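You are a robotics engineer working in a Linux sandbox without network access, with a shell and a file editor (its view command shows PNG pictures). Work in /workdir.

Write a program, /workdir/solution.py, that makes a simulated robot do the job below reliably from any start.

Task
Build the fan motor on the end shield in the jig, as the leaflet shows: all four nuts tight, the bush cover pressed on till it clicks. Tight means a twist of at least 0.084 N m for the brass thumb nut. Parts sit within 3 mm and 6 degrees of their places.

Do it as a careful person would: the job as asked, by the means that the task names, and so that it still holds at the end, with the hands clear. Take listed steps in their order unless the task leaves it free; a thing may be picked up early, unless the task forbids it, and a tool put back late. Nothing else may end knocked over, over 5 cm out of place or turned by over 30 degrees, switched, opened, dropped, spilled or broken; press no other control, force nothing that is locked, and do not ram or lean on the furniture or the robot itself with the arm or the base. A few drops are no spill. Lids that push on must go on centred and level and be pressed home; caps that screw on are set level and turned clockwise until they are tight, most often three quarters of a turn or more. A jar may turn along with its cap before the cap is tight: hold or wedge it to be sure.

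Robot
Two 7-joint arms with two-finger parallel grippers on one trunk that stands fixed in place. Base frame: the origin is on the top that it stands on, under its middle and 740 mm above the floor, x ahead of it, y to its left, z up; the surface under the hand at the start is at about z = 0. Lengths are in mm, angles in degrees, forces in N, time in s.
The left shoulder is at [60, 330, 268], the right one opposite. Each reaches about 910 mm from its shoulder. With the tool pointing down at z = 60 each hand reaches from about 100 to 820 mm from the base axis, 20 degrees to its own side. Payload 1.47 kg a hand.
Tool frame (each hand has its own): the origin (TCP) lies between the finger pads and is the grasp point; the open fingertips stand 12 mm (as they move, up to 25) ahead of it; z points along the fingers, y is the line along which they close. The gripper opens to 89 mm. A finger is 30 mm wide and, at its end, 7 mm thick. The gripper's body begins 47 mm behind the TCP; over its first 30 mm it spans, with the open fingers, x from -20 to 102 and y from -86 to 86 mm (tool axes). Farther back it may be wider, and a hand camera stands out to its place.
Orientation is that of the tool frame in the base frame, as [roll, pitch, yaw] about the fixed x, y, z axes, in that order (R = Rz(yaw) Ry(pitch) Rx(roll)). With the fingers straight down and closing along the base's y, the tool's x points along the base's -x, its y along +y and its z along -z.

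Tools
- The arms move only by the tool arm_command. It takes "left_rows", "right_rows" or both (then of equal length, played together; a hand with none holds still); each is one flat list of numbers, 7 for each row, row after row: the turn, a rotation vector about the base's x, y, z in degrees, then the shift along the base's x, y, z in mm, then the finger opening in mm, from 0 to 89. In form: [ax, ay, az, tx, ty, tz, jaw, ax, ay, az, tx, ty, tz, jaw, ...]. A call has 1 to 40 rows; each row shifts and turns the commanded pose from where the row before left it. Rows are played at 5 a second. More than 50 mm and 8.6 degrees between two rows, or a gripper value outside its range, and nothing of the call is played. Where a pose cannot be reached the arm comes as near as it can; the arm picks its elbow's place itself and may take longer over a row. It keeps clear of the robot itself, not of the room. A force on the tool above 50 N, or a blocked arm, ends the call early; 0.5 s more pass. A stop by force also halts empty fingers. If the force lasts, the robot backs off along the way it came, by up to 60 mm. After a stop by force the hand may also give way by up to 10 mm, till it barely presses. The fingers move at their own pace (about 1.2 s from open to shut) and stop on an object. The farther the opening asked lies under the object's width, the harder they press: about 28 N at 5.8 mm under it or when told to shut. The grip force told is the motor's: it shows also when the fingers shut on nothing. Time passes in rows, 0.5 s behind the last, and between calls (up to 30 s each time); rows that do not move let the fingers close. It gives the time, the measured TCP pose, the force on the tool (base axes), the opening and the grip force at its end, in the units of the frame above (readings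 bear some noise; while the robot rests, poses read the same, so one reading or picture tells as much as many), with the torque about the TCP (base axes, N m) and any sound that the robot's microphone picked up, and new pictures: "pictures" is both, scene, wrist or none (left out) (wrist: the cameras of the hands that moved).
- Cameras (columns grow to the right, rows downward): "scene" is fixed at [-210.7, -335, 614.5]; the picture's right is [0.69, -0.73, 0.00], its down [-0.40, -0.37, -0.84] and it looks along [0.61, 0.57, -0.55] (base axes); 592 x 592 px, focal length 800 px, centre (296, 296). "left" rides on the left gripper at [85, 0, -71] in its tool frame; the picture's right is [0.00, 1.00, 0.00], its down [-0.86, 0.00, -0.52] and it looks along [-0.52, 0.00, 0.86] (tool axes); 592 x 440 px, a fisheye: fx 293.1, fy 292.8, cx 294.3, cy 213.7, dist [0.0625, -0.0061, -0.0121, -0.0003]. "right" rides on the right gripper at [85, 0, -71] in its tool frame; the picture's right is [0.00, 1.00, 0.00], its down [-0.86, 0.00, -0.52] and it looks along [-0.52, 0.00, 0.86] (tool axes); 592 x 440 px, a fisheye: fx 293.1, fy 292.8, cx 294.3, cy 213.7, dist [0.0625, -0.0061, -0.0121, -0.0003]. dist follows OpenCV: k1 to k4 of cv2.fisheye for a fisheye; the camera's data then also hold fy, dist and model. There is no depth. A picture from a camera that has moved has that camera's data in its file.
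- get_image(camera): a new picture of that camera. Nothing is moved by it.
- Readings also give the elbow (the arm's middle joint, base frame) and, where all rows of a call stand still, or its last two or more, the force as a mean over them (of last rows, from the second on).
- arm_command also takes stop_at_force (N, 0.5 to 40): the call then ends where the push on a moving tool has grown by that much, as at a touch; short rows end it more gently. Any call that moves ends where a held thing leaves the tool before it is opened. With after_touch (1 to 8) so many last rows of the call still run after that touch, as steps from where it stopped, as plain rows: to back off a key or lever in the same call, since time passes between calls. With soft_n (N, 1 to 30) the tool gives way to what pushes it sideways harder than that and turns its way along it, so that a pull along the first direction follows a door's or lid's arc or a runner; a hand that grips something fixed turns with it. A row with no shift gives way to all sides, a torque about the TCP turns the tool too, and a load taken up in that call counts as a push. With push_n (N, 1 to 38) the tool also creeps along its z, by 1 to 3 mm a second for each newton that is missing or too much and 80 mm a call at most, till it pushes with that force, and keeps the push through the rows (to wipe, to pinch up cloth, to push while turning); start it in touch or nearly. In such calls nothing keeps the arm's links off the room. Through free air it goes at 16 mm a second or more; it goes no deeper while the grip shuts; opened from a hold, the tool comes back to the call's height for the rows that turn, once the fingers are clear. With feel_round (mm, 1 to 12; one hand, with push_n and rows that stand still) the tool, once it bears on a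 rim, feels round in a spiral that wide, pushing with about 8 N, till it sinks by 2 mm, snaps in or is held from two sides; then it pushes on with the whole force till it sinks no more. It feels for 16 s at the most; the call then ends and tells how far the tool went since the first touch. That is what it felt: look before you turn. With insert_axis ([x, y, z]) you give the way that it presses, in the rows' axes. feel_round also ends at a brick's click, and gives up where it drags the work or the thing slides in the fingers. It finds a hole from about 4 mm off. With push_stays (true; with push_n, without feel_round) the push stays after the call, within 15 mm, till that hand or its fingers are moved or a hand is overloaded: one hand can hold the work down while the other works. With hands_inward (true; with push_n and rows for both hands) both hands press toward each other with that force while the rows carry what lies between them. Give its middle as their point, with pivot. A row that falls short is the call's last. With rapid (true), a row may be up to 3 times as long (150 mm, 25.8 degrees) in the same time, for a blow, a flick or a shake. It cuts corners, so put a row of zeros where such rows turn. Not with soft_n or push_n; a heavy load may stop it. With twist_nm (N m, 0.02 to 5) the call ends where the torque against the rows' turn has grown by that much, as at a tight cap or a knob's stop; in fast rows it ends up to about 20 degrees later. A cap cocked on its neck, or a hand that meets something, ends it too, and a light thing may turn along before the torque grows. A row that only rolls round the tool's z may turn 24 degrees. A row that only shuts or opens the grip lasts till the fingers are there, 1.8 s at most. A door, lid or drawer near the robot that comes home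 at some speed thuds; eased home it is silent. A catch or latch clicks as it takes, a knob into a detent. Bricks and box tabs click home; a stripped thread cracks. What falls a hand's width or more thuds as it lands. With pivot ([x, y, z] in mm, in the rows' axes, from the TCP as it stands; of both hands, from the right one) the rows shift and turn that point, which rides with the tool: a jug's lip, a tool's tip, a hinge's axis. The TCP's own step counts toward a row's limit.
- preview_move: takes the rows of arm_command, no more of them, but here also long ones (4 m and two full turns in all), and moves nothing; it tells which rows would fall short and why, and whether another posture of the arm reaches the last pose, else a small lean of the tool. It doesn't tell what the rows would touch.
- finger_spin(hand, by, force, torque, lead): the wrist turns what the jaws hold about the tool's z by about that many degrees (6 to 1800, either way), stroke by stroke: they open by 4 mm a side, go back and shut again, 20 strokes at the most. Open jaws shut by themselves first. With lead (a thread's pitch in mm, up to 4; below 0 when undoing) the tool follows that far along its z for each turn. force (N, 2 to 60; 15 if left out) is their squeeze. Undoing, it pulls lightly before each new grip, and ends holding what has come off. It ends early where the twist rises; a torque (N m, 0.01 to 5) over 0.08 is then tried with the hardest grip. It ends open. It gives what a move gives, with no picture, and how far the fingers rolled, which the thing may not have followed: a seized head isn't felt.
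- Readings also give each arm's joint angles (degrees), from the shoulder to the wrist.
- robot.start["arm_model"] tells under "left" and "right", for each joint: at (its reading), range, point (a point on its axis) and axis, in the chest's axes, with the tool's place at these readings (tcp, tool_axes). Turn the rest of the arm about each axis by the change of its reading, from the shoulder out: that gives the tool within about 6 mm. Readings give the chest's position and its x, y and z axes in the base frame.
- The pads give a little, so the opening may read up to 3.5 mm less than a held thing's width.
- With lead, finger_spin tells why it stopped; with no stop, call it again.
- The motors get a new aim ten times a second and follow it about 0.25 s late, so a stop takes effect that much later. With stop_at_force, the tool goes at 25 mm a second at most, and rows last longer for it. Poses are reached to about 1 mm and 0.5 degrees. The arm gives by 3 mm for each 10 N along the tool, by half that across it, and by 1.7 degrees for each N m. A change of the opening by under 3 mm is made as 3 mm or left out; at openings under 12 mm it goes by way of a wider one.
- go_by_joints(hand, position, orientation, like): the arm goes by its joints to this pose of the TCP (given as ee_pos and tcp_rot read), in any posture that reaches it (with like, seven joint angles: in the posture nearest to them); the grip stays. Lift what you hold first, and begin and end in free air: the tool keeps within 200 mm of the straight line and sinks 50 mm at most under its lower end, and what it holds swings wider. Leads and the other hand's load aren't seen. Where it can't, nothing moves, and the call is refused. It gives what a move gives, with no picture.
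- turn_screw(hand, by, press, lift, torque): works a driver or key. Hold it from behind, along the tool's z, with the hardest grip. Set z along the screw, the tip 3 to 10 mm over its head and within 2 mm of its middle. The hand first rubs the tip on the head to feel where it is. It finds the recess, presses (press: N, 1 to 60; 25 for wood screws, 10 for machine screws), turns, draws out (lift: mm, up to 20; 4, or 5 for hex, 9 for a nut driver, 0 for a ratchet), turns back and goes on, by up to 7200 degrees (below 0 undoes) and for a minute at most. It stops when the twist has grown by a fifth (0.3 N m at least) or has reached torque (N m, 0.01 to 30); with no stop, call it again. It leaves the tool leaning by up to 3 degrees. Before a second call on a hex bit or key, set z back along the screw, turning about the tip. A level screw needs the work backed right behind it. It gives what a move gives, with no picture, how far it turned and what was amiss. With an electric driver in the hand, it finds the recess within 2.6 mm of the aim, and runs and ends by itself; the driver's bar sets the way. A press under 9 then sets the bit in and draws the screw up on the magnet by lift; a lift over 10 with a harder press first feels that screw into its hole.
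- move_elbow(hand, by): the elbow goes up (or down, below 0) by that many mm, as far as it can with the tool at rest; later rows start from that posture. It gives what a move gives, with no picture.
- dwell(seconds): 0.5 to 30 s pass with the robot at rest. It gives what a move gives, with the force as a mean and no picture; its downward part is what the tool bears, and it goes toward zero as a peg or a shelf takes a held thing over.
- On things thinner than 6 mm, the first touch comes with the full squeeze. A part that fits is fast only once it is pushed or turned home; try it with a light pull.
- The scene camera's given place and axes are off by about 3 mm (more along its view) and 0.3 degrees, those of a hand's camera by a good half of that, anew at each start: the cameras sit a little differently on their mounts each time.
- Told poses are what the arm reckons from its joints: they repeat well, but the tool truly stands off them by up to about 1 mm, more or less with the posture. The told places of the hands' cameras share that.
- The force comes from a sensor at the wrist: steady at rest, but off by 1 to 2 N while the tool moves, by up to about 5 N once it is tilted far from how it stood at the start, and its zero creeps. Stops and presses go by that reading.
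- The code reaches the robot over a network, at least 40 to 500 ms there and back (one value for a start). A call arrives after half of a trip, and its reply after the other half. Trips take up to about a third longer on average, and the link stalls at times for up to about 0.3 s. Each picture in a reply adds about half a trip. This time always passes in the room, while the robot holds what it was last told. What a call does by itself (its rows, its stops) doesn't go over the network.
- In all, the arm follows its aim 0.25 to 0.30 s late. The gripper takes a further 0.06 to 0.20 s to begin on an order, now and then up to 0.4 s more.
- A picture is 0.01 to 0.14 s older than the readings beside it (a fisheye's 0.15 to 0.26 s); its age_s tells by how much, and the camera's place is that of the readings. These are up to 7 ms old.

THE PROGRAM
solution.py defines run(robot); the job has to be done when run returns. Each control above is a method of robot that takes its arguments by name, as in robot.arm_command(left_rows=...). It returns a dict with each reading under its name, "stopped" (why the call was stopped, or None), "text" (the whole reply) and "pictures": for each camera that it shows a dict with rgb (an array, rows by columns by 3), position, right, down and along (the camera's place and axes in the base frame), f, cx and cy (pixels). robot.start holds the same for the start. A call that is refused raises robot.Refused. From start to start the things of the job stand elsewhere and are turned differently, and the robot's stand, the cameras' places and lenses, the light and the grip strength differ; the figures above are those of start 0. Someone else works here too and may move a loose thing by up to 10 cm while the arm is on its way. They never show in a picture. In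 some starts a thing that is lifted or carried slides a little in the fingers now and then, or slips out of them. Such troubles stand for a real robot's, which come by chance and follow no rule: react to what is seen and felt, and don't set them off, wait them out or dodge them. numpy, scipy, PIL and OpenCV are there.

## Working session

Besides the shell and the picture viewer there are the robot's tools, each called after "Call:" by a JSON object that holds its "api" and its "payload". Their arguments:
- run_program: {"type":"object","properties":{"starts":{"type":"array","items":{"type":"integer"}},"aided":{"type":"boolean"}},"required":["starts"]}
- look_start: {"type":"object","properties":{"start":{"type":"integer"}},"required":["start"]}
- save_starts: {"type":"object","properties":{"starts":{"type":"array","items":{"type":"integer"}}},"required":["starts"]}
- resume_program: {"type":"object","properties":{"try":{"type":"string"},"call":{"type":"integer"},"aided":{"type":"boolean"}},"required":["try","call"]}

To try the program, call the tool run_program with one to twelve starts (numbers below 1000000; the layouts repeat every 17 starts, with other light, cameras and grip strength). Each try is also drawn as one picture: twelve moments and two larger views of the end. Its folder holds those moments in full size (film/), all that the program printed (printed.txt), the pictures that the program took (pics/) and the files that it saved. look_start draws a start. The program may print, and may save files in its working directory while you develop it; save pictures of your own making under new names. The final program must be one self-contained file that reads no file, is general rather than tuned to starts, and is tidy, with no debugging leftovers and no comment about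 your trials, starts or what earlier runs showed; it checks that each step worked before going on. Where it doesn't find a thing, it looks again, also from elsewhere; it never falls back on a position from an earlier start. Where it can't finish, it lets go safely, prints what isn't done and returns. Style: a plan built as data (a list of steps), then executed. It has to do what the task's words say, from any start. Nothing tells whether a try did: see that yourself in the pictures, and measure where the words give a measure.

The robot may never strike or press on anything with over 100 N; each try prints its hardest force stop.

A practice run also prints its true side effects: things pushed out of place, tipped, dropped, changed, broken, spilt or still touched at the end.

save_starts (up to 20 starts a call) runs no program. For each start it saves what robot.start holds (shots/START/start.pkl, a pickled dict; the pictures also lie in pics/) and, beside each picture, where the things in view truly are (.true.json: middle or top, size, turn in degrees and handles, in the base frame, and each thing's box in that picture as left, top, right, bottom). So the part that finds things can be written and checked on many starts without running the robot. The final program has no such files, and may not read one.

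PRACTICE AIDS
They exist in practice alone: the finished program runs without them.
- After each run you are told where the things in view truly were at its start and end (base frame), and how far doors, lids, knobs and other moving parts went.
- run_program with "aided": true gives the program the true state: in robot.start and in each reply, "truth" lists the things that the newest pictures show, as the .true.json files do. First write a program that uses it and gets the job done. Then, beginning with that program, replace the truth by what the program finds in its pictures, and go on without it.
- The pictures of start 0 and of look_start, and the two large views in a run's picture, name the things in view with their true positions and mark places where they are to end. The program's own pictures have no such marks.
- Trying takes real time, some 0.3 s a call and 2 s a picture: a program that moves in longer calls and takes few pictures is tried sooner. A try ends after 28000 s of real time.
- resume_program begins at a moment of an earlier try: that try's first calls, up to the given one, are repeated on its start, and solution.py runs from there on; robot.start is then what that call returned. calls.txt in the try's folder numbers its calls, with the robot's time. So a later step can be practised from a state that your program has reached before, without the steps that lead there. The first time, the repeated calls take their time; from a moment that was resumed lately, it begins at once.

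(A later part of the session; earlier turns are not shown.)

```bash
cd /workdir; wc -l src/*; cat src/f_job.py
```

```text
  226 src/a_geometry.py
  134 src/b_models.py
  379 src/c_vision.py
  296 src/d_arm.py
  206 src/e_bench.py
  450 src/f_job.py
 1691 total
# ---------------------------------------------------------------- the job

class Job:
    def __init__(self, robot):
        self.arms = self.left, self.right = Arm(robot, "left"), Arm(robot, "right")
        self.troubles = (Trouble, robot.Refused)
        self.bench = None
        self.last_seen = frame((300, 0, 0))
        self.vain_searches = 0

    # ------------------------------------------------------------ looking round

    def survey(self, parts):
        """Finds the jig and the leaflet roughly, then the jig from close by, and the parts."""
        shots = {arm: [] for arm in self.arms}
        jig, leaflet = self.find_furniture(shots)
        self.bench = Bench(self.arms, jig, leaflet, parts)
        for arm in self.arms:
            homes = [arm.pose_at(azimuth * arm.side, 260, 340) for azimuth in range(60, -46, -15)]
            arm.home = next((pose for pose in homes if self.bench.admits(arm, pose, 88, 40)), arm.pose)
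            self.park(arm)
        for arm in self.arms:
            outward = [(azimuth * arm.side, radius, 300, 0, 15)
                       for radius, azimuth in product((330, 260), range(35, -16, -10))]
            shots[arm] += self.shoot(arm, outward, 40)
            of_jig = [shot for twist in (-90, 0, 90) for shot in self.shoot_over(arm, jig, twist)]
            arm.calibrate(of_jig, self.bench.motor)
            shots[arm] += of_jig
        views = [View(*shot, arm.mount) for arm in self.arms for shot in shots[arm]]
        nearest = min(views, key=lambda view: norm(view.tool[:3, 3] - self.bench.motor.middle))
        motor, _ = nearest.fit(self.bench.motor, (3, 3, 0, 0, 0, 1), [nearest.hand])
        self.bench = Bench(self.arms, motor.pose, leaflet, parts)
        self.bench.notice(views)

    def find_furniture(self, shots):
        """The poses of the jig and the leaflet, as seen from high above. An arm stretches as it turns
        inward, which keeps its elbow off the walls."""
        for arm in (self.right, self.left):
            arm.rise(max(5, 345 - arm.pose[2, 3]), 40)
            arm.go_by_joints(arm.pose_at(-15 * arm.side, 270, 340))
        for azimuths in ((60, 15), (75, 40, 0)):
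            for arm, azimuth in product(self.arms, azimuths):
                with suppress(*self.troubles):
                    arm.go_by_joints(arm.pose_at(-azimuth * arm.side, 310 + 1.5 * azimuth, 300, 0, 15))
                shots[arm].append(arm.shoot())
            views = [View(*shot, arm.mount) for arm in self.arms for shot in shots[arm]]
            jig = find_jig(views)
            leaflet = None if jig is None else find_leaflet(views, jig)
            if leaflet is not None:
                return jig, leaflet
        raise Trouble("the jig and the leaflet are not in sight")

    def shoot(self, arm, stances, margin):
        """A shot from the first of these stances that leaves the open hand that much room, as a list."""
        for pose in (arm.pose_at(*stance) for stance in stances):
            if arm.reaches(pose, 3) and self.bench.admits(arm, pose, 88, margin) and self.can_go(arm, 88, pose):
                with suppress(*self.troubles):
                    self.travel(arm, pose, 88)
                    return [arm.shoot()]
        return []

    def shoot_over(self, arm, place, twist):
        azimuth, distance = arm.stance(place)[:2]
        radii = sorted(range(280, 581, 20), key=lambda radius: abs(radius - distance))
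        return self.shoot(arm, [(azimuth, radius, 175, twist) for radius in radii], 15)

    def search_ledges(self):
        """Looks for dropped parts on the jig's plate and the rack's bar."""
        for ledge in self.bench.ledges:
            self.bench.notice([View(*shot, arm.mount) for arm, twist in product(self.arms, (-90, 0, 90))
                               for shot in self.shoot_over(arm, frame(ledge.middle), twist)], ledge)

    def find(self, part):
        """The loose things of that kind. Where none is known, looks round the bench, the ledges and the posts."""
        bench = self.bench
        outlooks = [(arm, (azimuth, 330, 280, twist, 10)) for twist in (0, 70, -70)
                    for arm in self.arms for azimuth in range(-90 + twist // 5, 91, 36)]
        outlooks.sort(key=lambda outlook: apart(outlook[0].pose_at(*outlook[1]), self.last_seen))
        for arm, stance in outlooks:
            if bench.of_kind(part):
                break
            for shot in self.shoot(arm, [stance], 30):
                bench.notice([View(*shot, arm.mount)])
        if not bench.of_kind(part):
            self.vain_searches += 1
            self.search_ledges()
            bench.loose += [ring for ring in bench.rings if ring.part is part]
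        if self.vain_searches > 2:
            raise Impasse(f"the {part.name} is not to be seen")
        return bench.of_kind(part) or self.find(part)

    # ------------------------------------------------------------ getting about

    def go(self, arm, goal):
        if arm.elbow_aside > 50:
            arm.raise_elbow()
        with suppress(arm.robot.Refused):
            for route in self.bench.routes(arm, arm.pose, goal, arm.width, arm.hold):
                if arm.previews(arm.swing(*route), arm.jaw):
                    return arm.sweep(route)
        arm.barred.append(goal)
        raise Trouble(f"the {arm.name} arm has no clear way")

    def park(self, arm):
        if stride(arm.pose, arm.home) > 10:
            self.go(arm, arm.home)

    def make_way(self, arm):
        for other in self.arms:
            if other is not arm:
                self.park(other)

    def can_go(self, arm, opening, *goals):
        """Whether the robot says that an arm gets through these poses; the answer is kept for the last one."""
        if any(stride(goals[-1], pose) < 15 for pose in arm.allowed):
            return True
        self.make_way(arm)
        passes = arm.previews(arm.swing(*map(arm.stance, (arm.pose, *goals))), min(opening, 88))
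        (arm.allowed if passes else arm.barred).append(goals[-1])
        return passes

    def travel(self, arm, goal, opening=None):
        self.make_way(arm)
        if opening and abs(opening - arm.jaw) > 1:
            arm.grip(opening)
        self.go(arm, goal)

    # ------------------------------------------------------------ taking and setting down

    def choose(self, arms, things, step):
        for thing, move in islice(self.bench.moves(arms, things, step), 600):
            clear = above(move.grasp, move.hold)
            ways = ((raised(clear, 75), clear, move.grasp), (raised(move.release, 75), move.release))
            opening = move.hold.width + OPENING
            if self.bench.connects(thing, move) and all(self.can_go(move.arm, opening, *way) for way in ways):
                return thing, move
        raise Trouble(f"the {step.part.name} is out of reach")

    def approach(self, step):
        """Goes over a part of the kind needed, until a picture from there shows exactly where it is."""
        thing = None
        for _ in range(6):
            seen_before = thing is not None
            if not seen_before:
                thing, move = self.choose(self.arms, self.find(step.part), step)
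            self.last_seen = thing.pose
            self.travel(move.arm, above(move.grasp, move.hold), move.hold.width + OPENING)
            thing = self.bench.inspect(move.arm.look(), thing)
            if thing is not None:
                thing, move = self.choose([move.arm], [thing], step)
                if seen_before or stride(move.arm.pose, above(move.grasp, move.hold)) < 60:
                    return thing, move
        self.search_ledges()
        raise Trouble(f"the {step.part.name} is not clearly seen")

    def fetch(self, step):
        """Gets a part upright into a hand that reaches its seat, shifting it or standing it up first if need be."""
        for _ in range(8):
            thing, move = self.approach(step)
            if not self.take(thing, move):
                continue
            if move.hold.useful and thing.upright:
                return move
            self.set_down(move.arm, move.release)
        raise Trouble(f"the {step.part.name} does not come to stand")

    def take(self, thing, move):
        """Picks a thing up. A nut that turns out to be the other way round is left for another grasp."""
        arm, hold = move.arm, move.hold
        clear = above(move.grasp, hold)
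        self.travel(arm, clear, hold.width + OPENING)
        try:
            if not arm.follow([move.grasp], 4, touch=5):
                raise Trouble(f"the fingers met something at the {thing.part.name}")
            if thing.part is NUT and hold.useful and not thing.ends_known:
                nut = replace(hold.load.moved(move.grasp), ends_known=True)
                if hollowness(arm.look(), nut) > 0.3:
                    self.bench.loose[self.bench.loose.index(thing)] = nut.flipped()
                    return False
            if thing.bounds[1][2] < thing.floor + 4:
                arm.follow([raised(move.grasp, -3)], 0.7, touch=3)
                arm.rise(0.6)
            self.bench.loose.remove(thing)
            if not arm.close_on(hold):
                raise Trouble(f"the fingers did not close on the {thing.part.name}")
            off = (inv(arm.pose) @ move.grasp)[:3, 3] * (1, 0, 1)
            arm.hold = replace(arm.hold, load=hold.load.moved(frame(off)))
            return True
        finally:
            arm.follow([clear], 8)

    def check_load(self, arm):
        """Looks whether the held thing has slid down in the fingers, and returns the picture."""
        view = arm.look()
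        seen, _ = view.fit(arm.load, (0.3, 0.3, 3, 0, 0, 0), [view.hand], arm.pose)
        slide = (seen.middle - arm.load.middle) @ arm.pose[:3, 2]
        if slide > 1.5:
            arm.hold = replace(arm.hold, load=arm.hold.load.moved(frame((0, 0, slide))))
        return view

    def set_down(self, arm, release):
        self.travel(arm, raised(release, 30))
        if arm.follow([raised(release, 8)], 5, touch=4):
            arm.follow([raised(release, -3)], 0.7, touch=2)
        self.bench.loose.append(arm.let_go(OPENING).settled())
        self.last_seen = release
        arm.rise(45, 8)

    # ------------------------------------------------------------ fitting

    def fit(self, step):
        """Fetches a part and fits it. Where it does not go in, it is tried again from another side. Where it
        gets loose over the motor, it is taken anew. It is worked in if it was on its way into its seat, or is
        a bush that has landed upright, which sticks there. Else it may have toppled, and goes back to the bench."""
        move = self.fetch(step)
        arm, hold = move.arm, move.arm.hold
        arm.snapped = False
        others = [pose for pose in self.bench.seatings(arm, hold, step, 3) if turn_between(pose, move.release) > 45]
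        lower = self.insert
        for release in (move.release, move.release, *others[:1], move.release):
            lowered = False
            try:
                if lowered := lower(arm, release, step):
                    step.finish(self, arm, step)
                    break
                self.withdraw(arm)
            except self.troubles as trouble:
                if arm.hold or apart(arm.pose, release) > 50:
                    raise
                guided = lowered or step.sway or arm.pose[2, 3] - release[2, 3] < step.mouth - step.seat[2] + 3
                entered = guided and apart(arm.pose, release) < 9
                if not self.retake(arm, hold, release, step):
                    raise
                if not (entered or step.part is BUSH and stands_upright(arm.look(), arm.load)):
                    raise
                print(f"Taking it anew: {trouble}.")
                lower = self.work_in
        else:
            raise Trouble(f"the {step.part.name} does not go down into its seat")
        self.bench.build(step)
        self.withdraw(arm)

    def retake(self, arm, hold, release, step):
        """Closes the fingers over a part's seat, which centres it if it is there. Tells whether it is."""
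        arm.grip(max(arm.jaw, hold.width + step.slack))
        self.withdraw(arm)
        grasp = raised(self.seated(hold, release, step), max(step.rest, 0.8 * step.drop))
        openings = [hold.width + slack for slack in (18, 12)
                    if Body(hand_shape(round(hold.width + slack)), raised(grasp, 2)).clears(self.bench.motor, 1)]
        over = raised(grasp, max(self.bench.motor.bounds[1][2], step.mouth + step.part.height) + 45 - grasp[2, 3])
        self.travel(arm, over, max([hold.width + step.slack, *openings]))
        arm.follow([grasp], 3, touch=4)
        return arm.close_on(hold, max(hold.width - 6, 0))

    def withdraw(self, arm):
        """Rises until the fingers and what they hold are over the motor's top."""
        lowest = min(arm.pose[2, 3] - 25, arm.load.bounds[0][2] if arm.hold else np.inf)
        if lowest < self.bench.motor.bounds[1][2] + 15:
            arm.rise(self.bench.motor.bounds[1][2] + 20 - lowest, 8)

    def height(self, arm, step):
        """How far the held part's foot is over its seat."""
        return arm.load.pose[2, 3] - apply(self.bench.motor.pose, step.seat)[2]

    def seated(self, hold, near, step):
        """The hand's pose with a part in its seat, square with the jig and turned about as that pose."""
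        jig = self.bench.motor.pose
        facing = bearing(near[:3, 1]) + 90
        facing -= wrap(facing - bearing(jig[:3, 0]), 90)
        return hold.bringing(apply(jig, step.seat), facing, hold.upright_lean)

    def way_in(self, arm, release, step):
        """Looks at the motor from close by, and returns the hand's way down from where the held part first
        meets it. A part that goes over the shaft meets the shaft where that leans."""
        bench = self.bench
        self.travel(arm, bench.lookout(release, arm.hold))
        view = self.check_load(arm)
        blockers = [view.hand, arm.load]
        bench.motor, share = view.fit(bench.motor, (1.2, 1.2, 0, 0, 0, 0.5), blockers)
        if share < 0.3:
            raise Trouble("the motor is not clearly seen")
        seated = self.seated(arm.hold, release, step)
        entry, bottom = raised(seated, step.mouth - step.seat[2]), raised(seated, step.drop or -3)
        if not step.sway:
            return entry, bottom
        aside = find_tip(view, bench.motor.pose, step.sway, blockers)
        return aside @ entry, aside @ raised(entry, -4), raised(entry, -11), bottom

    def insert(self, arm, release, step):
        """Lowers the held part, feeling round where it is held up. Tells whether it has come to its seat."""
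        entry, *way, bottom = self.way_in(arm, release, step)
        arm.follow([raised(entry, arm.pose[2, 3] - entry[2, 3])])
        if not arm.follow([raised(entry, 4)], 5, touch=4):
            return False
        for reach in (*step.reaches, None):
            if arm.follow([*way, bottom], 1.5, touch=4) or self.height(arm, step) < step.rest + 1.2 or reach is None:
                break
            arm.push(step.force, reach)
            if self.height(arm, step) < step.rest + 1.2:
                break
            way = [pose for pose in way if pose[2, 3] < arm.pose[2, 3] - 3][-1:]
            if not way:
                bottom = raised(arm.pose, bottom[2, 3] - arm.pose[2, 3])
        return (self.height(arm, step) < max(step.rest, step.drop) + 2.5
                and apart(arm.pose, self.seated(arm.hold, release, step)) < 7)

    def work_in(self, arm, release, step):
        """Pushes in a part that is about its seat already, unless it is one that falls into it."""
        if not step.drop:
            arm.push(step.force, step.reaches[0])
        return True

    def release(self, arm, step):
        arm.ease()
        arm.let_go(step.slack)

    def touch_top(self, arm, step, opening):
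        """Lets the part go and sets the fingertips on its top. Returns the hand's height for when it is home."""
        self.release(arm, step)
        home = apply(self.bench.motor.pose, step.seat)[2] + step.part.height + reach_of_tips(opening)
        arm.rise(home + 9 - arm.pose[2, 3], 8)
        arm.grip(opening)
        arm.follow([raised(arm.pose, -11)], 1, touch=4)
        return home

    def pat_down(self, arm, step):
        home = self.touch_top(arm, step, 19)
        if arm.pose[2, 3] > home + 2.5:
            arm.push(10)
        if arm.pose[2, 3] > home + 2.5:
            raise Trouble(f"the {step.part.name} does not lie flat")

    def press_home(self, arm, step):
        home = self.touch_top(arm, step, 12)
        for force in (25, 38, 38):
            arm.push(force)
            if arm.pose[2, 3] < home + 1.5:
                return
        raise Trouble(f"the {step.part.name} does not go home")

    def snap_on(self, arm, step):
        self.touch_top(arm, step, 16)
        for force in (15, 25, 32, 38, 38):
            arm.push(force)
            if arm.snapped:
                return
        raise Impasse(f"the {step.part.name} does not click")

    def screw_tight(self, arm, step):
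        """Spins a nut down. Where the spinning leaves the arm askew, the hand rises off the nut and comes anew."""
        seated = self.seated(arm.hold, arm.pose, step)
        arm.hold = None
        for _ in range(8):
            stopped = arm.read(arm.robot.finger_spin(hand=arm.name, by=1800, lead=0.7, torque=0.12))["stopped"]
            arm.jaw = arm.width
            if stopped and "torque asked for" in stopped:
                return
            if arm.width < 10:
                raise Trouble(f"the {step.part.name} is not on its stud")
            if stopped or arm.elbow_aside > 60:
                grasp = raised(seated, max(arm.pose[2, 3] - seated[2, 3], 0))
                arm.grip(20)
                self.withdraw(arm)
                self.go(arm, raised(grasp, 55))
                arm.follow([grasp], 4, touch=4)
        raise Impasse(f"the {step.part.name} does not get tight")

    # ------------------------------------------------------------ when something goes wrong

    def recover(self):
        """Gets the hands clear, and sets down what they still hold."""
        for arm in self.arms:
            if stride(arm.pose, arm.home) > 10 and apart(arm.pose, self.bench.motor.pose) < 70:
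                self.withdraw(arm)
            if arm.hold:
                arm.hold = replace(arm.hold, useful=False)
                for release in islice(self.bench.settings(arm, arm.hold, arm.load), 30):
                    if self.can_go(arm, arm.hold.width + OPENING, raised(release, 60), release):
                        self.set_down(arm, release)
                        break
                else:
                    raise Trouble(f"there is no room to set down the {arm.hold.load.part.name}")

    def carry_out(self, step):
        """Fits a part, with fresh tries where something goes wrong."""
        self.vain_searches = 0
        for tries_left in reversed(range(9)):
            for arm in self.arms if tries_left % 3 == 2 else ():
                arm.allowed, arm.barred = [], []
            try:
                self.recover()
                return self.fit(step)
            except self.troubles as trouble:
                if not tries_left:
                    raise
                print(f"Trying again: {trouble}.")

    def leave(self):
        """Sets down what is still held, and parks the arms as far as they can be."""
        with suppress(*self.troubles):
            self.recover()
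        for arm in self.arms:
            with suppress(*self.troubles):
                self.park(arm)


@dataclass(frozen=True)
class Step:
    part: Part
    seat: tuple             # where its foot ends, in the jig's axes
    mouth: float            # the height of its foot when it first meets the motor
    finish: object          # what is done once it is lowered
    sway: float = 0         # how far aside the shaft's tip may lean, if it goes over the shaft
    rest: float = 0         # how far over its seat it comes to rest by itself
    drop: float = 0         # how far over its seat it is let go, where the fingers have no room
    force: float = 8        # with which it is pushed in
    slack: float = 6        # how far the fingers open
    reaches: tuple = (2.5, 3.5, 4)      # how far the hand feels round for its seat, push by push


STRAIGHT_FIRST = (0, 0, 2.5)            # for a felt ring, which feeling round may pinch to its bush

PLAN = [
    Step(CAPACITOR, (46, 0, 24), 34.5, Job.release),
    Step(BUSH, (0, 0, 25), 29, Job.press_home, force=20),
    Step(FELT, (0, 0, 29), 38, Job.pat_down, reaches=STRAIGHT_FIRST),
    Step(STATOR, (0, 0, 32), 87, Job.release),
    Step(ROTOR, (0, 0, 26.5), 73, Job.release, slack=10),
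    Step(SPACER, (0, 0, 65), 126.5, Job.release, sway=3.7, drop=6),
    Step(WASHER, (0, 0, 77), 126.5, Job.release, sway=3.7),
    Step(FRONT_SHIELD, (0, 0, 64), 109.5, Job.release, sway=3.7),
    *(Step(NUT, (*STUDS[stud], 84), 95, Job.screw_tight, rest=4.5) for stud in (0, 2, 1, 3)),
    Step(BUSH, (0, 0, 85), 126.5, Job.press_home, sway=3.7, force=20),
    Step(FELT, (0, 0, 89), 98, Job.pat_down, reaches=STRAIGHT_FIRST),
    Step(COVER, (0, 0, 84), 110, Job.snap_on, sway=1, rest=4),
    Step(COLLAR, (0, 0, 101), 126.5, Job.release, sway=1),
]


def run(robot):
    job, steps = Job(robot), list(PLAN)
    try:
        job.survey([step.part for step in steps])
        while steps:
            job.carry_out(steps[0])
            del steps[0]
    except (Impasse, *job.troubles) as trouble:
        print(f"Stopped: {trouble}. Not fitted: {', '.join(step.part.name for step in steps)}.")
    if all(arm.home is not None for arm in job.arms):
        job.leave()
```

```bash
cd /workdir; cat src/e_bench.py
```

```text
# ---------------------------------------------------------------- the bench, and ways to move about on it

WRIST = (Round(60, -60, 200),)
ELBOW = 105                 # the room that an elbow needs round it
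OPENING = 12                # how much wider than a thing the fingers come down on it


@dataclass(frozen=True, eq=False)
class Move:
    """An arm takes a thing at one pose and lets it go at another."""
    arm: Arm
    hold: Hold
    grasp: np.ndarray
    release: np.ndarray


def exists(options):
    return any(True for _ in options)


def above(grasp, hold):
    """The grasp, drawn back until the fingers are well clear of the thing."""
    return grasp @ frame((0, 0, hold.load.bounds[0][2] - 55))


class Bench:
    """Keeps track of what stands where."""

    def __init__(self, arms, jig, leaflet, parts):
        self.arms = arms
        places = ((ROBOT, np.eye(4)), (RACK + WALLS + BEYOND_BENCH, jig), (LEAFLET, leaflet))
        self.room = [Body((solid,), pose) for shape, pose in places for solid in shape]
        self.walls = Body(WALLS, jig)
        self.ledges = [Body(shape[:1], jig) for shape in (JIG, RACK)]
        self.motor = Body(JIG + REAR_SHIELD, jig)
        self.rings = [Thing(part.shape, jig @ frame(place), part) for part, place in RINGS_ON_POSTS]
        self.loose = list(self.rings)
        self.unfitted = list(parts)

    def of_kind(self, part):
        return [thing for thing in self.loose if thing.part is part]

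    def missing(self):
        parts = list(self.unfitted)
        for thing in self.loose:
            if thing.part in parts:
                parts.remove(thing.part)
        return parts

    def notice(self, views, ledge=None):
        """Forgets the things that these pictures show to be gone, and adds the missing ones that they show."""
        searches = [Search(view, [*self.room, self.motor, *self.rings], ledge) for view in views]
        self.loose = [thing for thing in self.loose if not any(search.misses(thing) for search in searches)]
        self.loose += identify(searches, self.missing(), self.loose)

    def inspect(self, view, thing):
        """Where exactly a thing is, by a picture from close by; None if it is not there."""
        self.loose.remove(thing)
        if not thing.on_post:
            self.notice([view])
        near = [new for new in self.of_kind(thing.part) if new.distance(thing.middle) < 12]
        roughly, score = examine(view, near[0] if near else thing, thing)
        if score < (0.5 if thing.on_post else 0.3):
            return None
        seen, _ = examine(view, roughly, thing)
        if seen.lying:
            seen = max(seen.twins(), key=lambda twin: twin.pose[:3, 2] @ thing.pose[:3, 2])
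        seen = replace(seen, ends_known=thing.ends_known and seen.pose[:3, 2] @ thing.pose[:3, 2] > 0.8)
        self.loose = [other for other in self.loose if other not in near[:1]] + [seen]
        return seen

    def build(self, step):
        shape = self.motor.shape + tuple(solid.shifted(*step.seat) for solid in step.part.shape)
        self.motor = Body(shape, self.motor.pose)
        self.unfitted.remove(step.part)

    def is_clear(self, movers, margin, but=None):
        bodies = [body for body in (self.motor, *self.loose, *self.room) if body is not but]
        return all(mover.clears(body, margin) for mover in movers for body in bodies)

    def admits(self, arm, pose, opening, margin, but=None):
        """Whether an arm may have its hand at that pose."""
        movers = [Body(hand_shape(round(opening)), pose)]
        wrist = apply(pose, WRIST_POINT)
        if wrist[2] < 200:
            movers.append(Body(WRIST, frame(wrist)))
        return (movers[0].bounds[0][2] > 1 and self.walls.distance(arm.elbow_at(pose)) > ELBOW
                and self.is_clear(movers, margin, but))

    def routes(self, arm, origin, goal, opening, hold, but=None):
        """Clear ways between two poses as lists of stances: up, across and down, the lowest first. They keep
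        further off things away from their ends."""
        start, end = arm.stance(origin), arm.stance(goal)

        def passable(pose):
            margin = min(12, 1.5 + 0.2 * min(apart(pose, other) + 2 * turn_between(pose, other)
                                             for other in (origin, goal)))
            loads = [hold.load.moved(pose)] if hold else []
            return (arm.stretches_to(pose) and self.admits(arm, pose, opening, margin, but)
                    and self.is_clear(loads, margin, but) and all(load.bounds[0][2] > margin for load in loads))

        def climb(stance, height, detour, low):
            azimuth, radius, z, twist, lean = stance
            bend = (azimuth, detour, z, twist, lean) if low else (azimuth, radius, max(z, height), twist, lean)
            top = (azimuth, detour or radius, max(z, height), twist, min(lean, 0) if detour is None else 0)
            return [stance, np.array(bend), np.array(top)]

        def routes_by(*manner):
            for height in range(max(60, int(min(start[2], end[2]))), 370, 25):
                stances = climb(start, height, *manner) + climb(end, height, *manner)[::-1]
                if all(arm.stretches_to(pose, 14) for pose in arm.swing(*stances[2:4])) and all(
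                        passable(pose) for pose in glide(arm.swing(*stances), 15) if stride(pose, origin) > 20):
                    yield stances

        for detour, low in ((None, False), (0, False), (250, False), (400, False), (400, True), (300, True)):
            yield from islice(routes_by(detour, low), 0, 5, 4)

    def grasps(self, arm, thing, hold, margin):
        """The clear poses in which an arm gets this hold of a thing, the least twisted first."""
        poses = [twin.pose @ inv(hold.load.pose) for twin in thing.twins()]
        for grasp in sorted(poses, key=lambda pose: abs(arm.stance(pose)[3])):
            way = glide([grasp, above(grasp, hold), raised(above(grasp, hold), 75)], 20)
            if arm.reaches(above(grasp, hold), margin) and all(
                    arm.reaches(pose, margin) and self.admits(arm, pose, hold.width + OPENING, margin, thing)
                    for pose in way) and self.admits(arm, grasp, hold.width, 2, thing):
                yield grasp

    def lookout(self, release, hold):
        """The pose over the motor from which the camera sees both the held thing and its seat."""
        rise = self.motor.bounds[1][2] + 20 - hold.load.moved(release).bounds[0][2]
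        return raised(release, rise) @ frame((-hold.width / 2 - 10, 0, 0))

    def seatings(self, arm, hold, step, margin):
        """The clear poses in which an arm has the held part in its seat."""
        jig = self.motor.pose
        poses = [hold.bringing(apply(jig, step.seat), bearing(jig[:3, 0]) + facing, 0)
                 for facing in range(0, 360, 90)]
        for release in sorted(poses, key=lambda pose: abs(arm.stance(pose)[3])):
            if abs(wrap(bearing((inv(jig) @ release @ hold.load.pose)[:3, 0]), step.part.symmetry or 1)) > 10:
                continue
            way = (release, raised(release, 50), self.lookout(release, hold))
            hand = Body(hand_shape(round(hold.width + step.slack)), raised(release, step.drop + 2))
            if hand.clears(self.motor, 0.5) and all(
                    arm.reaches(pose, margin) and self.admits(arm, pose, hold.width + OPENING, margin, self.motor)
                    for pose in way):
                yield release

    def fitters(self, step, margin):
        """The arms and holds that get a standing part into its seat."""
        ways = product(self.arms, holds(step.part.resting()[0][0], True))
        return [(arm, hold) for arm, hold in ways if exists(self.seatings(arm, hold, step, margin))]

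    def settings(self, arm, hold, thing):
        """The clear poses in which an arm sets the held thing down, tipped up if the hold allows."""
        tips = hold.useful and not thing.upright
        lean = hold.lean if not tips else hold.upright_lean if thing.part is ROTOR else 68
        twists = (60, -60, 90, -90) if tips else (0, 45, -45, 90, -90, 120, -120)
        spots = product(range(-90, 91, 8), range(400 if tips else 280, 530, 40))
        for azimuth, radius in sorted(spots, key=lambda spot: apart(arm.pose_at(*spot, 0), thing.pose)):
            spot = arm.pose_at(azimuth, radius, 0)[:3, 3]
            patch = Body((Round(hold.width / 2, 0, 150),), frame(spot))
            if not (self.is_clear([patch], 30, thing) and all(patch.clears(body, 60) for body in self.room)):
                continue
            for twist in twists:
                release = hold.bringing(spot, azimuth + twist, lean)
                release = raised(release, max(0, 1.5 - Body(hand_shape(18), release).bounds[0][2]))
                if self.is_clear([hold.load.moved(release).settled()], 20, thing) and all(
                        arm.reaches(pose, 10) and self.admits(arm, pose, hold.width + OPENING, 10, thing)
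                        for pose in (release, raised(release, 30))):
                    yield release

    def is_handy(self, thing, fitters):
        """Whether an arm can take a thing a stage further from there."""
        ways = fitters if thing.upright else product(self.arms, holds(thing, True))
        return any(exists(self.grasps(arm, thing, hold, 10)) for arm, hold in ways)

    def connects(self, thing, move):
        """Whether the arm has a clear way to a thing, and on from there with it."""
        arm, hold = move.arm, move.hold
        clear = above(move.grasp, hold)
        goal = self.lookout(move.release, hold) if hold.useful and thing.upright else raised(move.release, 30)
        return (exists(self.routes(arm, arm.pose, clear, hold.width + OPENING, None))
                and exists(self.routes(arm, clear, goal, hold.width, hold, thing)))

    def moves(self, arms, things, step):
        """The ways to get one of these things a stage nearer to its seat, the best first. Of like things,
        the one nearest to the motor is taken first, before the motor grows in its way."""
        roomy = self.fitters(step, 3)
        fitters = roomy or self.fitters(step, 2)
        if not fitters:
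            raise Trouble(f"the seat of the {step.part.name} is out of reach")
        things = sorted(things, key=lambda thing: (not thing.upright, apart(thing.pose, self.motor.pose)))
        for thing, (useful, margin) in product(things, (*product((True, False), (10, 3)), (True, 2), (False, 2))):
            ends = (thing.pose, self.motor.pose)
            handiest = sorted(arms, key=lambda arm: sum(abs(arm.stance(pose)[1] - 400) for pose in ends))
            for hold, arm in product(holds(thing, useful, cramped=margin < 3), handiest):
                for grasp in islice(self.grasps(arm, thing, hold, margin), 2):
                    if useful and thing.upright:
                        releases = self.seatings(arm, hold, step, margin if roomy else 2)
                    else:
                        releases = (release for release in self.settings(arm, hold, thing)
                                    if self.is_handy(hold.load.moved(release).settled(), fitters))
                    for release in islice(releases, 4):
                        yield thing, Move(arm, hold, grasp, release)
                        if not arm.reaches(grasp, margin):
                            break
```

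```bash
cd /workdir; cat src/d_arm.py; cat dev/build.sh; cat dev/probe12.py
```

```text
# ---------------------------------------------------------------- the arms

GIVE = 0.25                 # about how far an arm gives, in mm for each newton


@dataclass(frozen=True, eq=False)
class Hold:
    """A thing in the fingers."""
    load: Thing             # in tool axes
    width: float
    lean: float             # of the hand, when the thing is as it was found
    useful: bool            # it can be fitted or stood up from this hold, not only shifted

    @property
    def upright_lean(self):
        axis = self.load.pose[:3, 2]
        return bearing((-axis[2], axis[0]))

    def bringing(self, place, facing, lean):
        """The hand's pose with the thing's foot over a place, and its lowest point at that height."""
        turned = hand_pose((0, 0, 0), facing, lean)
        thing = self.load.moved(turned)
        return frame(np.subtract(place, (*thing.pose[:2, 3], thing.bounds[0][2]))) @ turned


def hold_of(thing, piece, turn, lean, aside, depth, useful, cramped):
    """The hold on a piece of a thing, with the hand turned so far from its long way, and the piece so far from
    the pads' middle line and their end. The pads stay clear of the floor, which may leave the hold shallow."""
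    bulk = wireframe(piece)
    height = thing.part.grip + depth if thing.upright else (bulk[:, 2].min() + bulk[:, 2].max()) / 2
    way = thing.pose[:3, 2 if thing.lying else 1]
    hand = hand_pose(apply(thing.pose, (0, 0, height)), bearing(way) + turn, lean)
    width = np.ptp(apply(inv(hand) @ thing.pose, bulk)[:, 1])
    tips = reach_of_tips(width)
    hand = hand @ frame((-aside, 0, depth - tips))
    lift = max(0, thing.floor + 2.1 - apply(hand, [(-15, 0, tips), (15, 0, tips)])[:, 2].min())
    load = thing.moved(inv(raised(hand, lift)))
    most = 8.3 if thing.lying and not aside else 4.3 if cramped else 2.8
    return Hold(load, width, lean, useful) if np.ptp(load.points[:, 1]) < 70 and (useful or lift < most) else None


def holds(thing, useful, cramped=False):
    """Ways to take a thing as it rests, the handiest first. In a cramped spot it may be held less deep,
    a small one that lies on its side across its corners, and a lying rotor by its shaft. On a ledge
    a thing may lean, so it is only shifted from there."""
    if useful and thing.floor:
        return []
    turns = (0, 180, 90, 270) if thing.lying else (0, 90) if thing.part.symmetry == 180 else (0,)
    if cramped and thing.lying and thing.part.height < 20:
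        turns += (45, 135, 225, 315)
    if not useful:
        leans = sorted(range(-40, 51, 5 if cramped else 10), key=abs)
        asides = (0, -5, 5, -10.5, 10.5) if cramped else (0, -10.5, 10.5)
        ways = [(turn, lean, aside, 5) for lean in leans for turn in turns
                for aside in sorted(asides, key=lambda aside: abs(aside + 0.4 * lean))]
    elif thing.upright:
        ways = [(turn, 0, 0, 0) for turn in turns]
    elif thing.lying or thing.part is NUT:
        ways = [(0, -20, 0, 8) if thing.part is ROTOR else (0, 0, -11, 8)]
    else:
        ways = [(0, -25, 0, 8)]
    piece = thing.shape if thing.part is not ROTOR else LONG_END if thing.upright else thing.shape[:1]
    options = [(piece, *way) for way in ways]
    if thing.part is ROTOR and thing.lying and cramped and not useful:
        options += [(LONG_END, turn, lean, aside, depth) for turn, lean, aside, depth in ways if abs(lean) <= 30]
    return [hold for option in options if (hold := hold_of(thing, *option, useful, cramped))]


class Arm:
    """A stance of an arm is the azimuth and the radius of the TCP from the arm's base, its height,
    the twist of the hand from that azimuth, and the hand's lean. Its pose is the one measured;
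    its aim is the one commanded, from which rows count."""

    def __init__(self, robot, name):
        self.robot, self.name = robot, name
        self.side = 1 if name == "left" else -1
        self.base = np.array([60, 330 * self.side, 0])
        self.mount = CAMERA
        self.home = None
        self.hold = None
        self.jaw = 88
        self.zero = (0, 0, 0)   # what the force sensor read at the last picture, touching nothing
        self.snapped = False    # a snap has been heard since this was last cleared
        self.allowed = []       # poses that the robot has said that the arm reaches
        self.barred = []        # poses that the arm has turned out not to reach
        self.read(robot.start)

    def read(self, reply):
        turn = Rotation.from_euler("xyz", reply[f"{self.name}_tcp_rot"], degrees=True)
        self.pose = self.aim = frame(reply[f"{self.name}_ee_pos"], turn.as_rotvec(degrees=True))
        self.width = reply[f"{self.name}_width"]
        self.squeeze = reply[f"{self.name}_finger_force"]
        self.joints = reply[f"{self.name}_joint angles"]
        self.elbow = reply[f"{self.name}_elbow"]
        self.force = np.array(reply[f"{self.name}_contact_force"])
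        self.snapped |= "snap" in str(reply.get("heard"))
        return reply

    @property
    def load(self):
        return self.hold.load.moved(self.pose)

    @property
    def elbow_aside(self):
        """How far the elbow stands out of the upright plane through the shoulder and the wrist."""
        return abs(np.cross(unit((apply(self.pose, WRIST_POINT) - self.base) * (1, 1, 0)), self.elbow - self.base)[2])

    def pose_at(self, azimuth, radius, height, twist=0, lean=0):
        return hand_pose(self.base + radius * heading(azimuth) + (0, 0, height), azimuth + twist, lean)

    def stance(self, pose):
        way = pose[:3, 3] - self.base
        twist = wrap(bearing(pose[:3, 1]) + 90 - bearing(way))
        if pose is self.pose:
            twist += 360 * round((self.side * self.joints[6] - twist) / 360)
        return np.array([bearing(way), norm(way[:2]), way[2], twist, bearing((-pose[2, 2], pose[2, 0]))])

    def swing(self, *stances):
        """Poses along the way through these stances."""
        return [self.pose_at(*stance) for start, end in pairwise(stances) for stance in np.linspace(start, end, 12)]

    def stretches_to(self, pose, margin=0):
        to_shoulder = apply(inv(pose), self.base + SHOULDER) - WRIST_POINT
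        span = np.hypot(norm(to_shoulder[:2]) - CRANK, to_shoulder[2])
        return apply(pose, WRIST_POINT)[2] > 85 and 104 + 3 * margin < span < 635

    def reaches(self, pose, margin):
        azimuth, _, _, twist, _ = self.stance(pose)
        behind_post = any(x < 50 and y * self.side < 0 for x, y, _ in apply(pose, [(0, 0, 0), WRIST_POINT]))
        from_other_base = apply(pose, [WRIST_POINT, CAMERA[:3, 3]]) - self.base * (1, -1, 1)
        return (abs(azimuth) < 170 and abs(twist) <= 145 - 2 * margin and not behind_post
                and norm(from_other_base[:, :2], axis=1).min() > min(130 * margin - 195, 210)
                and self.stretches_to(pose, margin) and all(stride(pose, other) > 5 for other in self.barred))

    def posture(self, pose):
        """The joint angles that give a pose with the elbow straight up."""
        tool = pose[:3, [2, 1, 0]] * (1, -1, 1)
        wrist = apply(pose, WRIST_POINT) - self.base - SHOULDER
        ahead = wrist
        for _ in range(10):
            point = wrist - CRANK * unit(ahead - tool[:, 0] * (ahead @ tool[:, 0]))
            azimuth, slope, span = bearing(point), bearing((norm(point[:2]), point[2])), norm(point)
            upper = slope + corner(UPPER_ARM, span, FOREARM) + 10.2
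            lower = slope - corner(FOREARM, span, UPPER_ARM) - 12.7
            forearm = Rotation.from_euler("ZY", (azimuth, -lower), degrees=True).as_matrix()
            ahead = forearm[:, 0]
        roll, bend, spin = Rotation.from_matrix(forearm.T @ tool).as_euler("XYX", degrees=True)
        return [-self.side * azimuth, 90 - upper, 0, upper - lower, -self.side * roll, bend, -self.side * spin]

    def elbow_at(self, pose):
        """About where the elbow stands when it is straight up."""
        wrist = apply(pose, WRIST_POINT) - self.base - SHOULDER
        span = norm(wrist[:2]) - CRANK, wrist[2]
        ahead, up, _ = UPPER_ARM * heading(bearing(span) + corner(UPPER_ARM, norm(span), FOREARM))
        return self.base + SHOULDER + ahead * heading(bearing(wrist)) + (0, 0, up)

    def rows(self, poses, opening):
        """The argument that takes this arm through the poses."""
        rows = [[*Rotation.from_matrix(end[:3, :3] @ start[:3, :3].T).as_rotvec(degrees=True),
                 *(end - start)[:3, 3], opening] for start, end in pairwise([self.aim, *poses])]
        return {f"{self.name}_rows": np.round(rows, 3).ravel().tolist()}

    def previews(self, poses, opening):
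        """Whether the robot says that it can go through these poses."""
        picks = np.linspace(0, len(poses) - 1, min(len(poses), 40)).round().astype(int)
        reply = self.robot.preview_move(**self.rows([poses[pick] for pick in picks], opening))
        return "fall short" not in reply["text"]

    def check(self, reply):
        """Reads a move's reply, and finds out whether the held thing has slipped: out of the fingers,
        or so far down that they have caught a narrower piece of it."""
        self.read(reply)
        if self.hold and (self.width < self.hold.width - 5 or self.squeeze < 0.3):
            load, caught = self.hold.load, self.width > 10 and self.squeeze > 10
            self.hold = replace(self.hold, load=load.moved(frame((0, 0, 15))), width=self.width) if caught else None
            raise Trouble(f"the {load.part.name} has slipped")
        return reply

    def play(self, poses, **options):
        reply = self.check(self.robot.arm_command(**self.rows(poses, self.jaw), **options))
        if not reply["stopped"] and "push_n" not in options and stride(self.pose, poses[-1]) < 2.5:
            self.aim = poses[-1]
        return reply

    def rest(self, rows, **options):
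        return self.play([self.aim] * rows, **options)

    def push(self, force, reach=0):
        """Pushes along the tool, feeling round for a hole within that reach."""
        if reach:
            self.rest(3, push_n=force, feel_round=reach)
        else:
            self.rest(6, push_n=force)

    def ease(self):
        """Gives way until nothing pushes the hand up or aside, so that it does not spring off as it lets go."""
        for _ in range(8):
            push = np.maximum(self.force - self.zero, (-np.inf, -np.inf, 0))
            if norm(push) < 1.5:
                return
            self.check(self.robot.arm_command(**self.rows([frame(GIVE * push) @ self.aim], self.jaw)))

    def follow(self, poses, step=40, touch=None):
        """Goes along the poses. Tells whether it came to their end without a touch of that force."""
        options = {"stop_at_force": touch} if touch else {}
        for _ in range(5):
            poses = glide([self.aim, *poses], step)[1:]
            stopped = self.play(poses[:40], **options)["stopped"]
            if stopped and "left the tool" not in stopped:
                if touch:
                    return False
                raise Trouble(f"the {self.name} arm was stopped: {stopped}")
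            if not stopped and len(poses) <= 40 and stride(self.pose, poses[-1]) < 5:
                return True
            poses = poses[np.argmin([stride(self.pose, pose) for pose in poses[:40]]):]
        self.barred.append(poses[-1])
        raise Trouble(f"the {self.name} arm does not get there")

    def rise(self, height, step=15):
        self.follow([raised(self.aim, height)], step)

    def grip(self, opening):
        self.jaw = min(opening, 88)
        self.rest(1)

    def close(self, opening):
        """Shuts the fingers on a thing, and waits until they are at rest."""
        self.grip(opening)
        for _ in range(5):
            before = self.width
            self.rest(3)
            if abs(self.width - before) < 0.7:
                return

    def close_on(self, hold, opening=0):
        """Takes that hold, if the fingers come to rest on a thing of its width. If not, they open again.
        A felt ring's rim is held lightly, as a hard squeeze pinches it to what it sits round."""
        before = self.jaw
        by_rim = hold.load.part is FELT and hold.width > 2 * FELT.height
        opening, hardest = (hold.width - 2.2, 17) if by_rim else (opening, np.inf)
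        self.close(opening)
        least = hold.width - 4.5 if hold.useful else 0.55 * hold.width
        if least < self.width < hold.width + 2.5 and 0.3 < self.squeeze < hardest:
            self.hold = replace(hold, width=min(hold.width, self.width + 2))
        else:
            self.grip(before)
        return self.hold is not None

    def let_go(self, slack):
        thing, width, self.hold = self.load, self.hold.width, None
        self.grip(width + slack)
        return thing

    def raise_elbow(self):
        self.check(self.robot.move_elbow(hand=self.name, by=200))

    def go_by_joints(self, pose):
        orientation = Rotation.from_matrix(pose[:3, :3]).as_euler("xyz", degrees=True)
        reply = self.check(self.robot.go_by_joints(hand=self.name, position=pose[:3, 3].tolist(),
                                                   orientation=orientation.tolist(), like=self.posture(pose)))
        if stride(self.pose, pose) > 15:
            raise Trouble(f"the {self.name} arm was stopped: {reply['stopped']}")
        if stride(self.pose, pose) < 2.5:
            self.aim = pose

    def sweep(self, stances):
        """Goes through the stances. Where the hand turns, it goes by the joints, so that the elbow stays up,
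        in hops short enough to keep to the way."""
        for start, end in pairwise(stances):
            azimuth, radius, height, twist, lean = abs(end - start)
            if azimuth + twist + lean > 12:
                leaning = max(abs(start[4]), abs(end[4]))
                hops = max(azimuth / 60, np.hypot(radius, height) / 130, twist * leaning / 1700, lean / 20)
                for stance in np.linspace(start, end, int(hops) + 2)[1:]:
                    self.go_by_joints(self.pose_at(*stance))
            elif stride(self.pose, self.pose_at(*end)) > 2:
                self.follow([self.pose_at(*end)])

    def shoot(self):
        picture = self.rest(2, pictures="wrist")["pictures"][self.name]
        self.zero = self.force
        return picture, self.pose, self.width

    def look(self):
        return View(*self.shoot(), self.mount)

    def calibrate(self, shots, jig):
        """Finds how the camera sits on its mount: what that is off by shifts the jig another way in each shot."""
        for spread in (4, 3, 1.5):
            effects, shifts = [0.05 * np.eye(5)], [np.zeros(5)]
            for view in (View(*shot, self.mount) for shot in shots):
                seen, share = view.fit(jig, (spread, spread, spread, 0, 0, 1), [view.hand])
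                effects.append(share ** 2 * np.c_[view.tool[:3, :3], np.eye(3, 2)])
                shifts.append(share ** 2 * (seen.pose - jig.pose)[:3, 3])
            error = np.linalg.lstsq(np.vstack(effects), np.concatenate(shifts), rcond=None)[0]
            self.mount, jig = frame(-error[:3]) @ self.mount, jig.moved(frame((*error[3:], 0)))
#!/bin/bash
# build.sh [final | flags...]
cd /workdir; python3 - "$@" <<'PY'
import sys,glob
s='\n\n\n'.join(open(f).read().strip('\n') for f in sorted(glob.glob('src/*.py')))+'\n'
if sys.argv[1:]!=['final']:
    s+='\nAIDED_CHECK=NUT_TRUTH=False\n'+open('dev/wrap.py').read()
    for a in sys.argv[1:]: s+=(open(a).read() if a.endswith('.py') else a)+'\n'
compile(s,'solution.py','exec'); open('solution.py','w').write(s); print(len(s.split('\n')),'lines')
PY
def _run(robot):
    job = Job(robot); job.survey([s.part for s in PLAN]); b = job.bench
    log('BUSHES', *[_d(t) for t in b.of_kind(BUSH)], 'jig', b.motor.pose[:3, 3])
    b.build(PLAN[0])
    job.carry_out(PLAN[1]); job.leave()
    print('left on bench', *[t.middle for t in b.of_kind(BUSH)])
_wrapped = run
def run(robot):
    _wrapped(robot)
    raise SystemError('end of probe')
```

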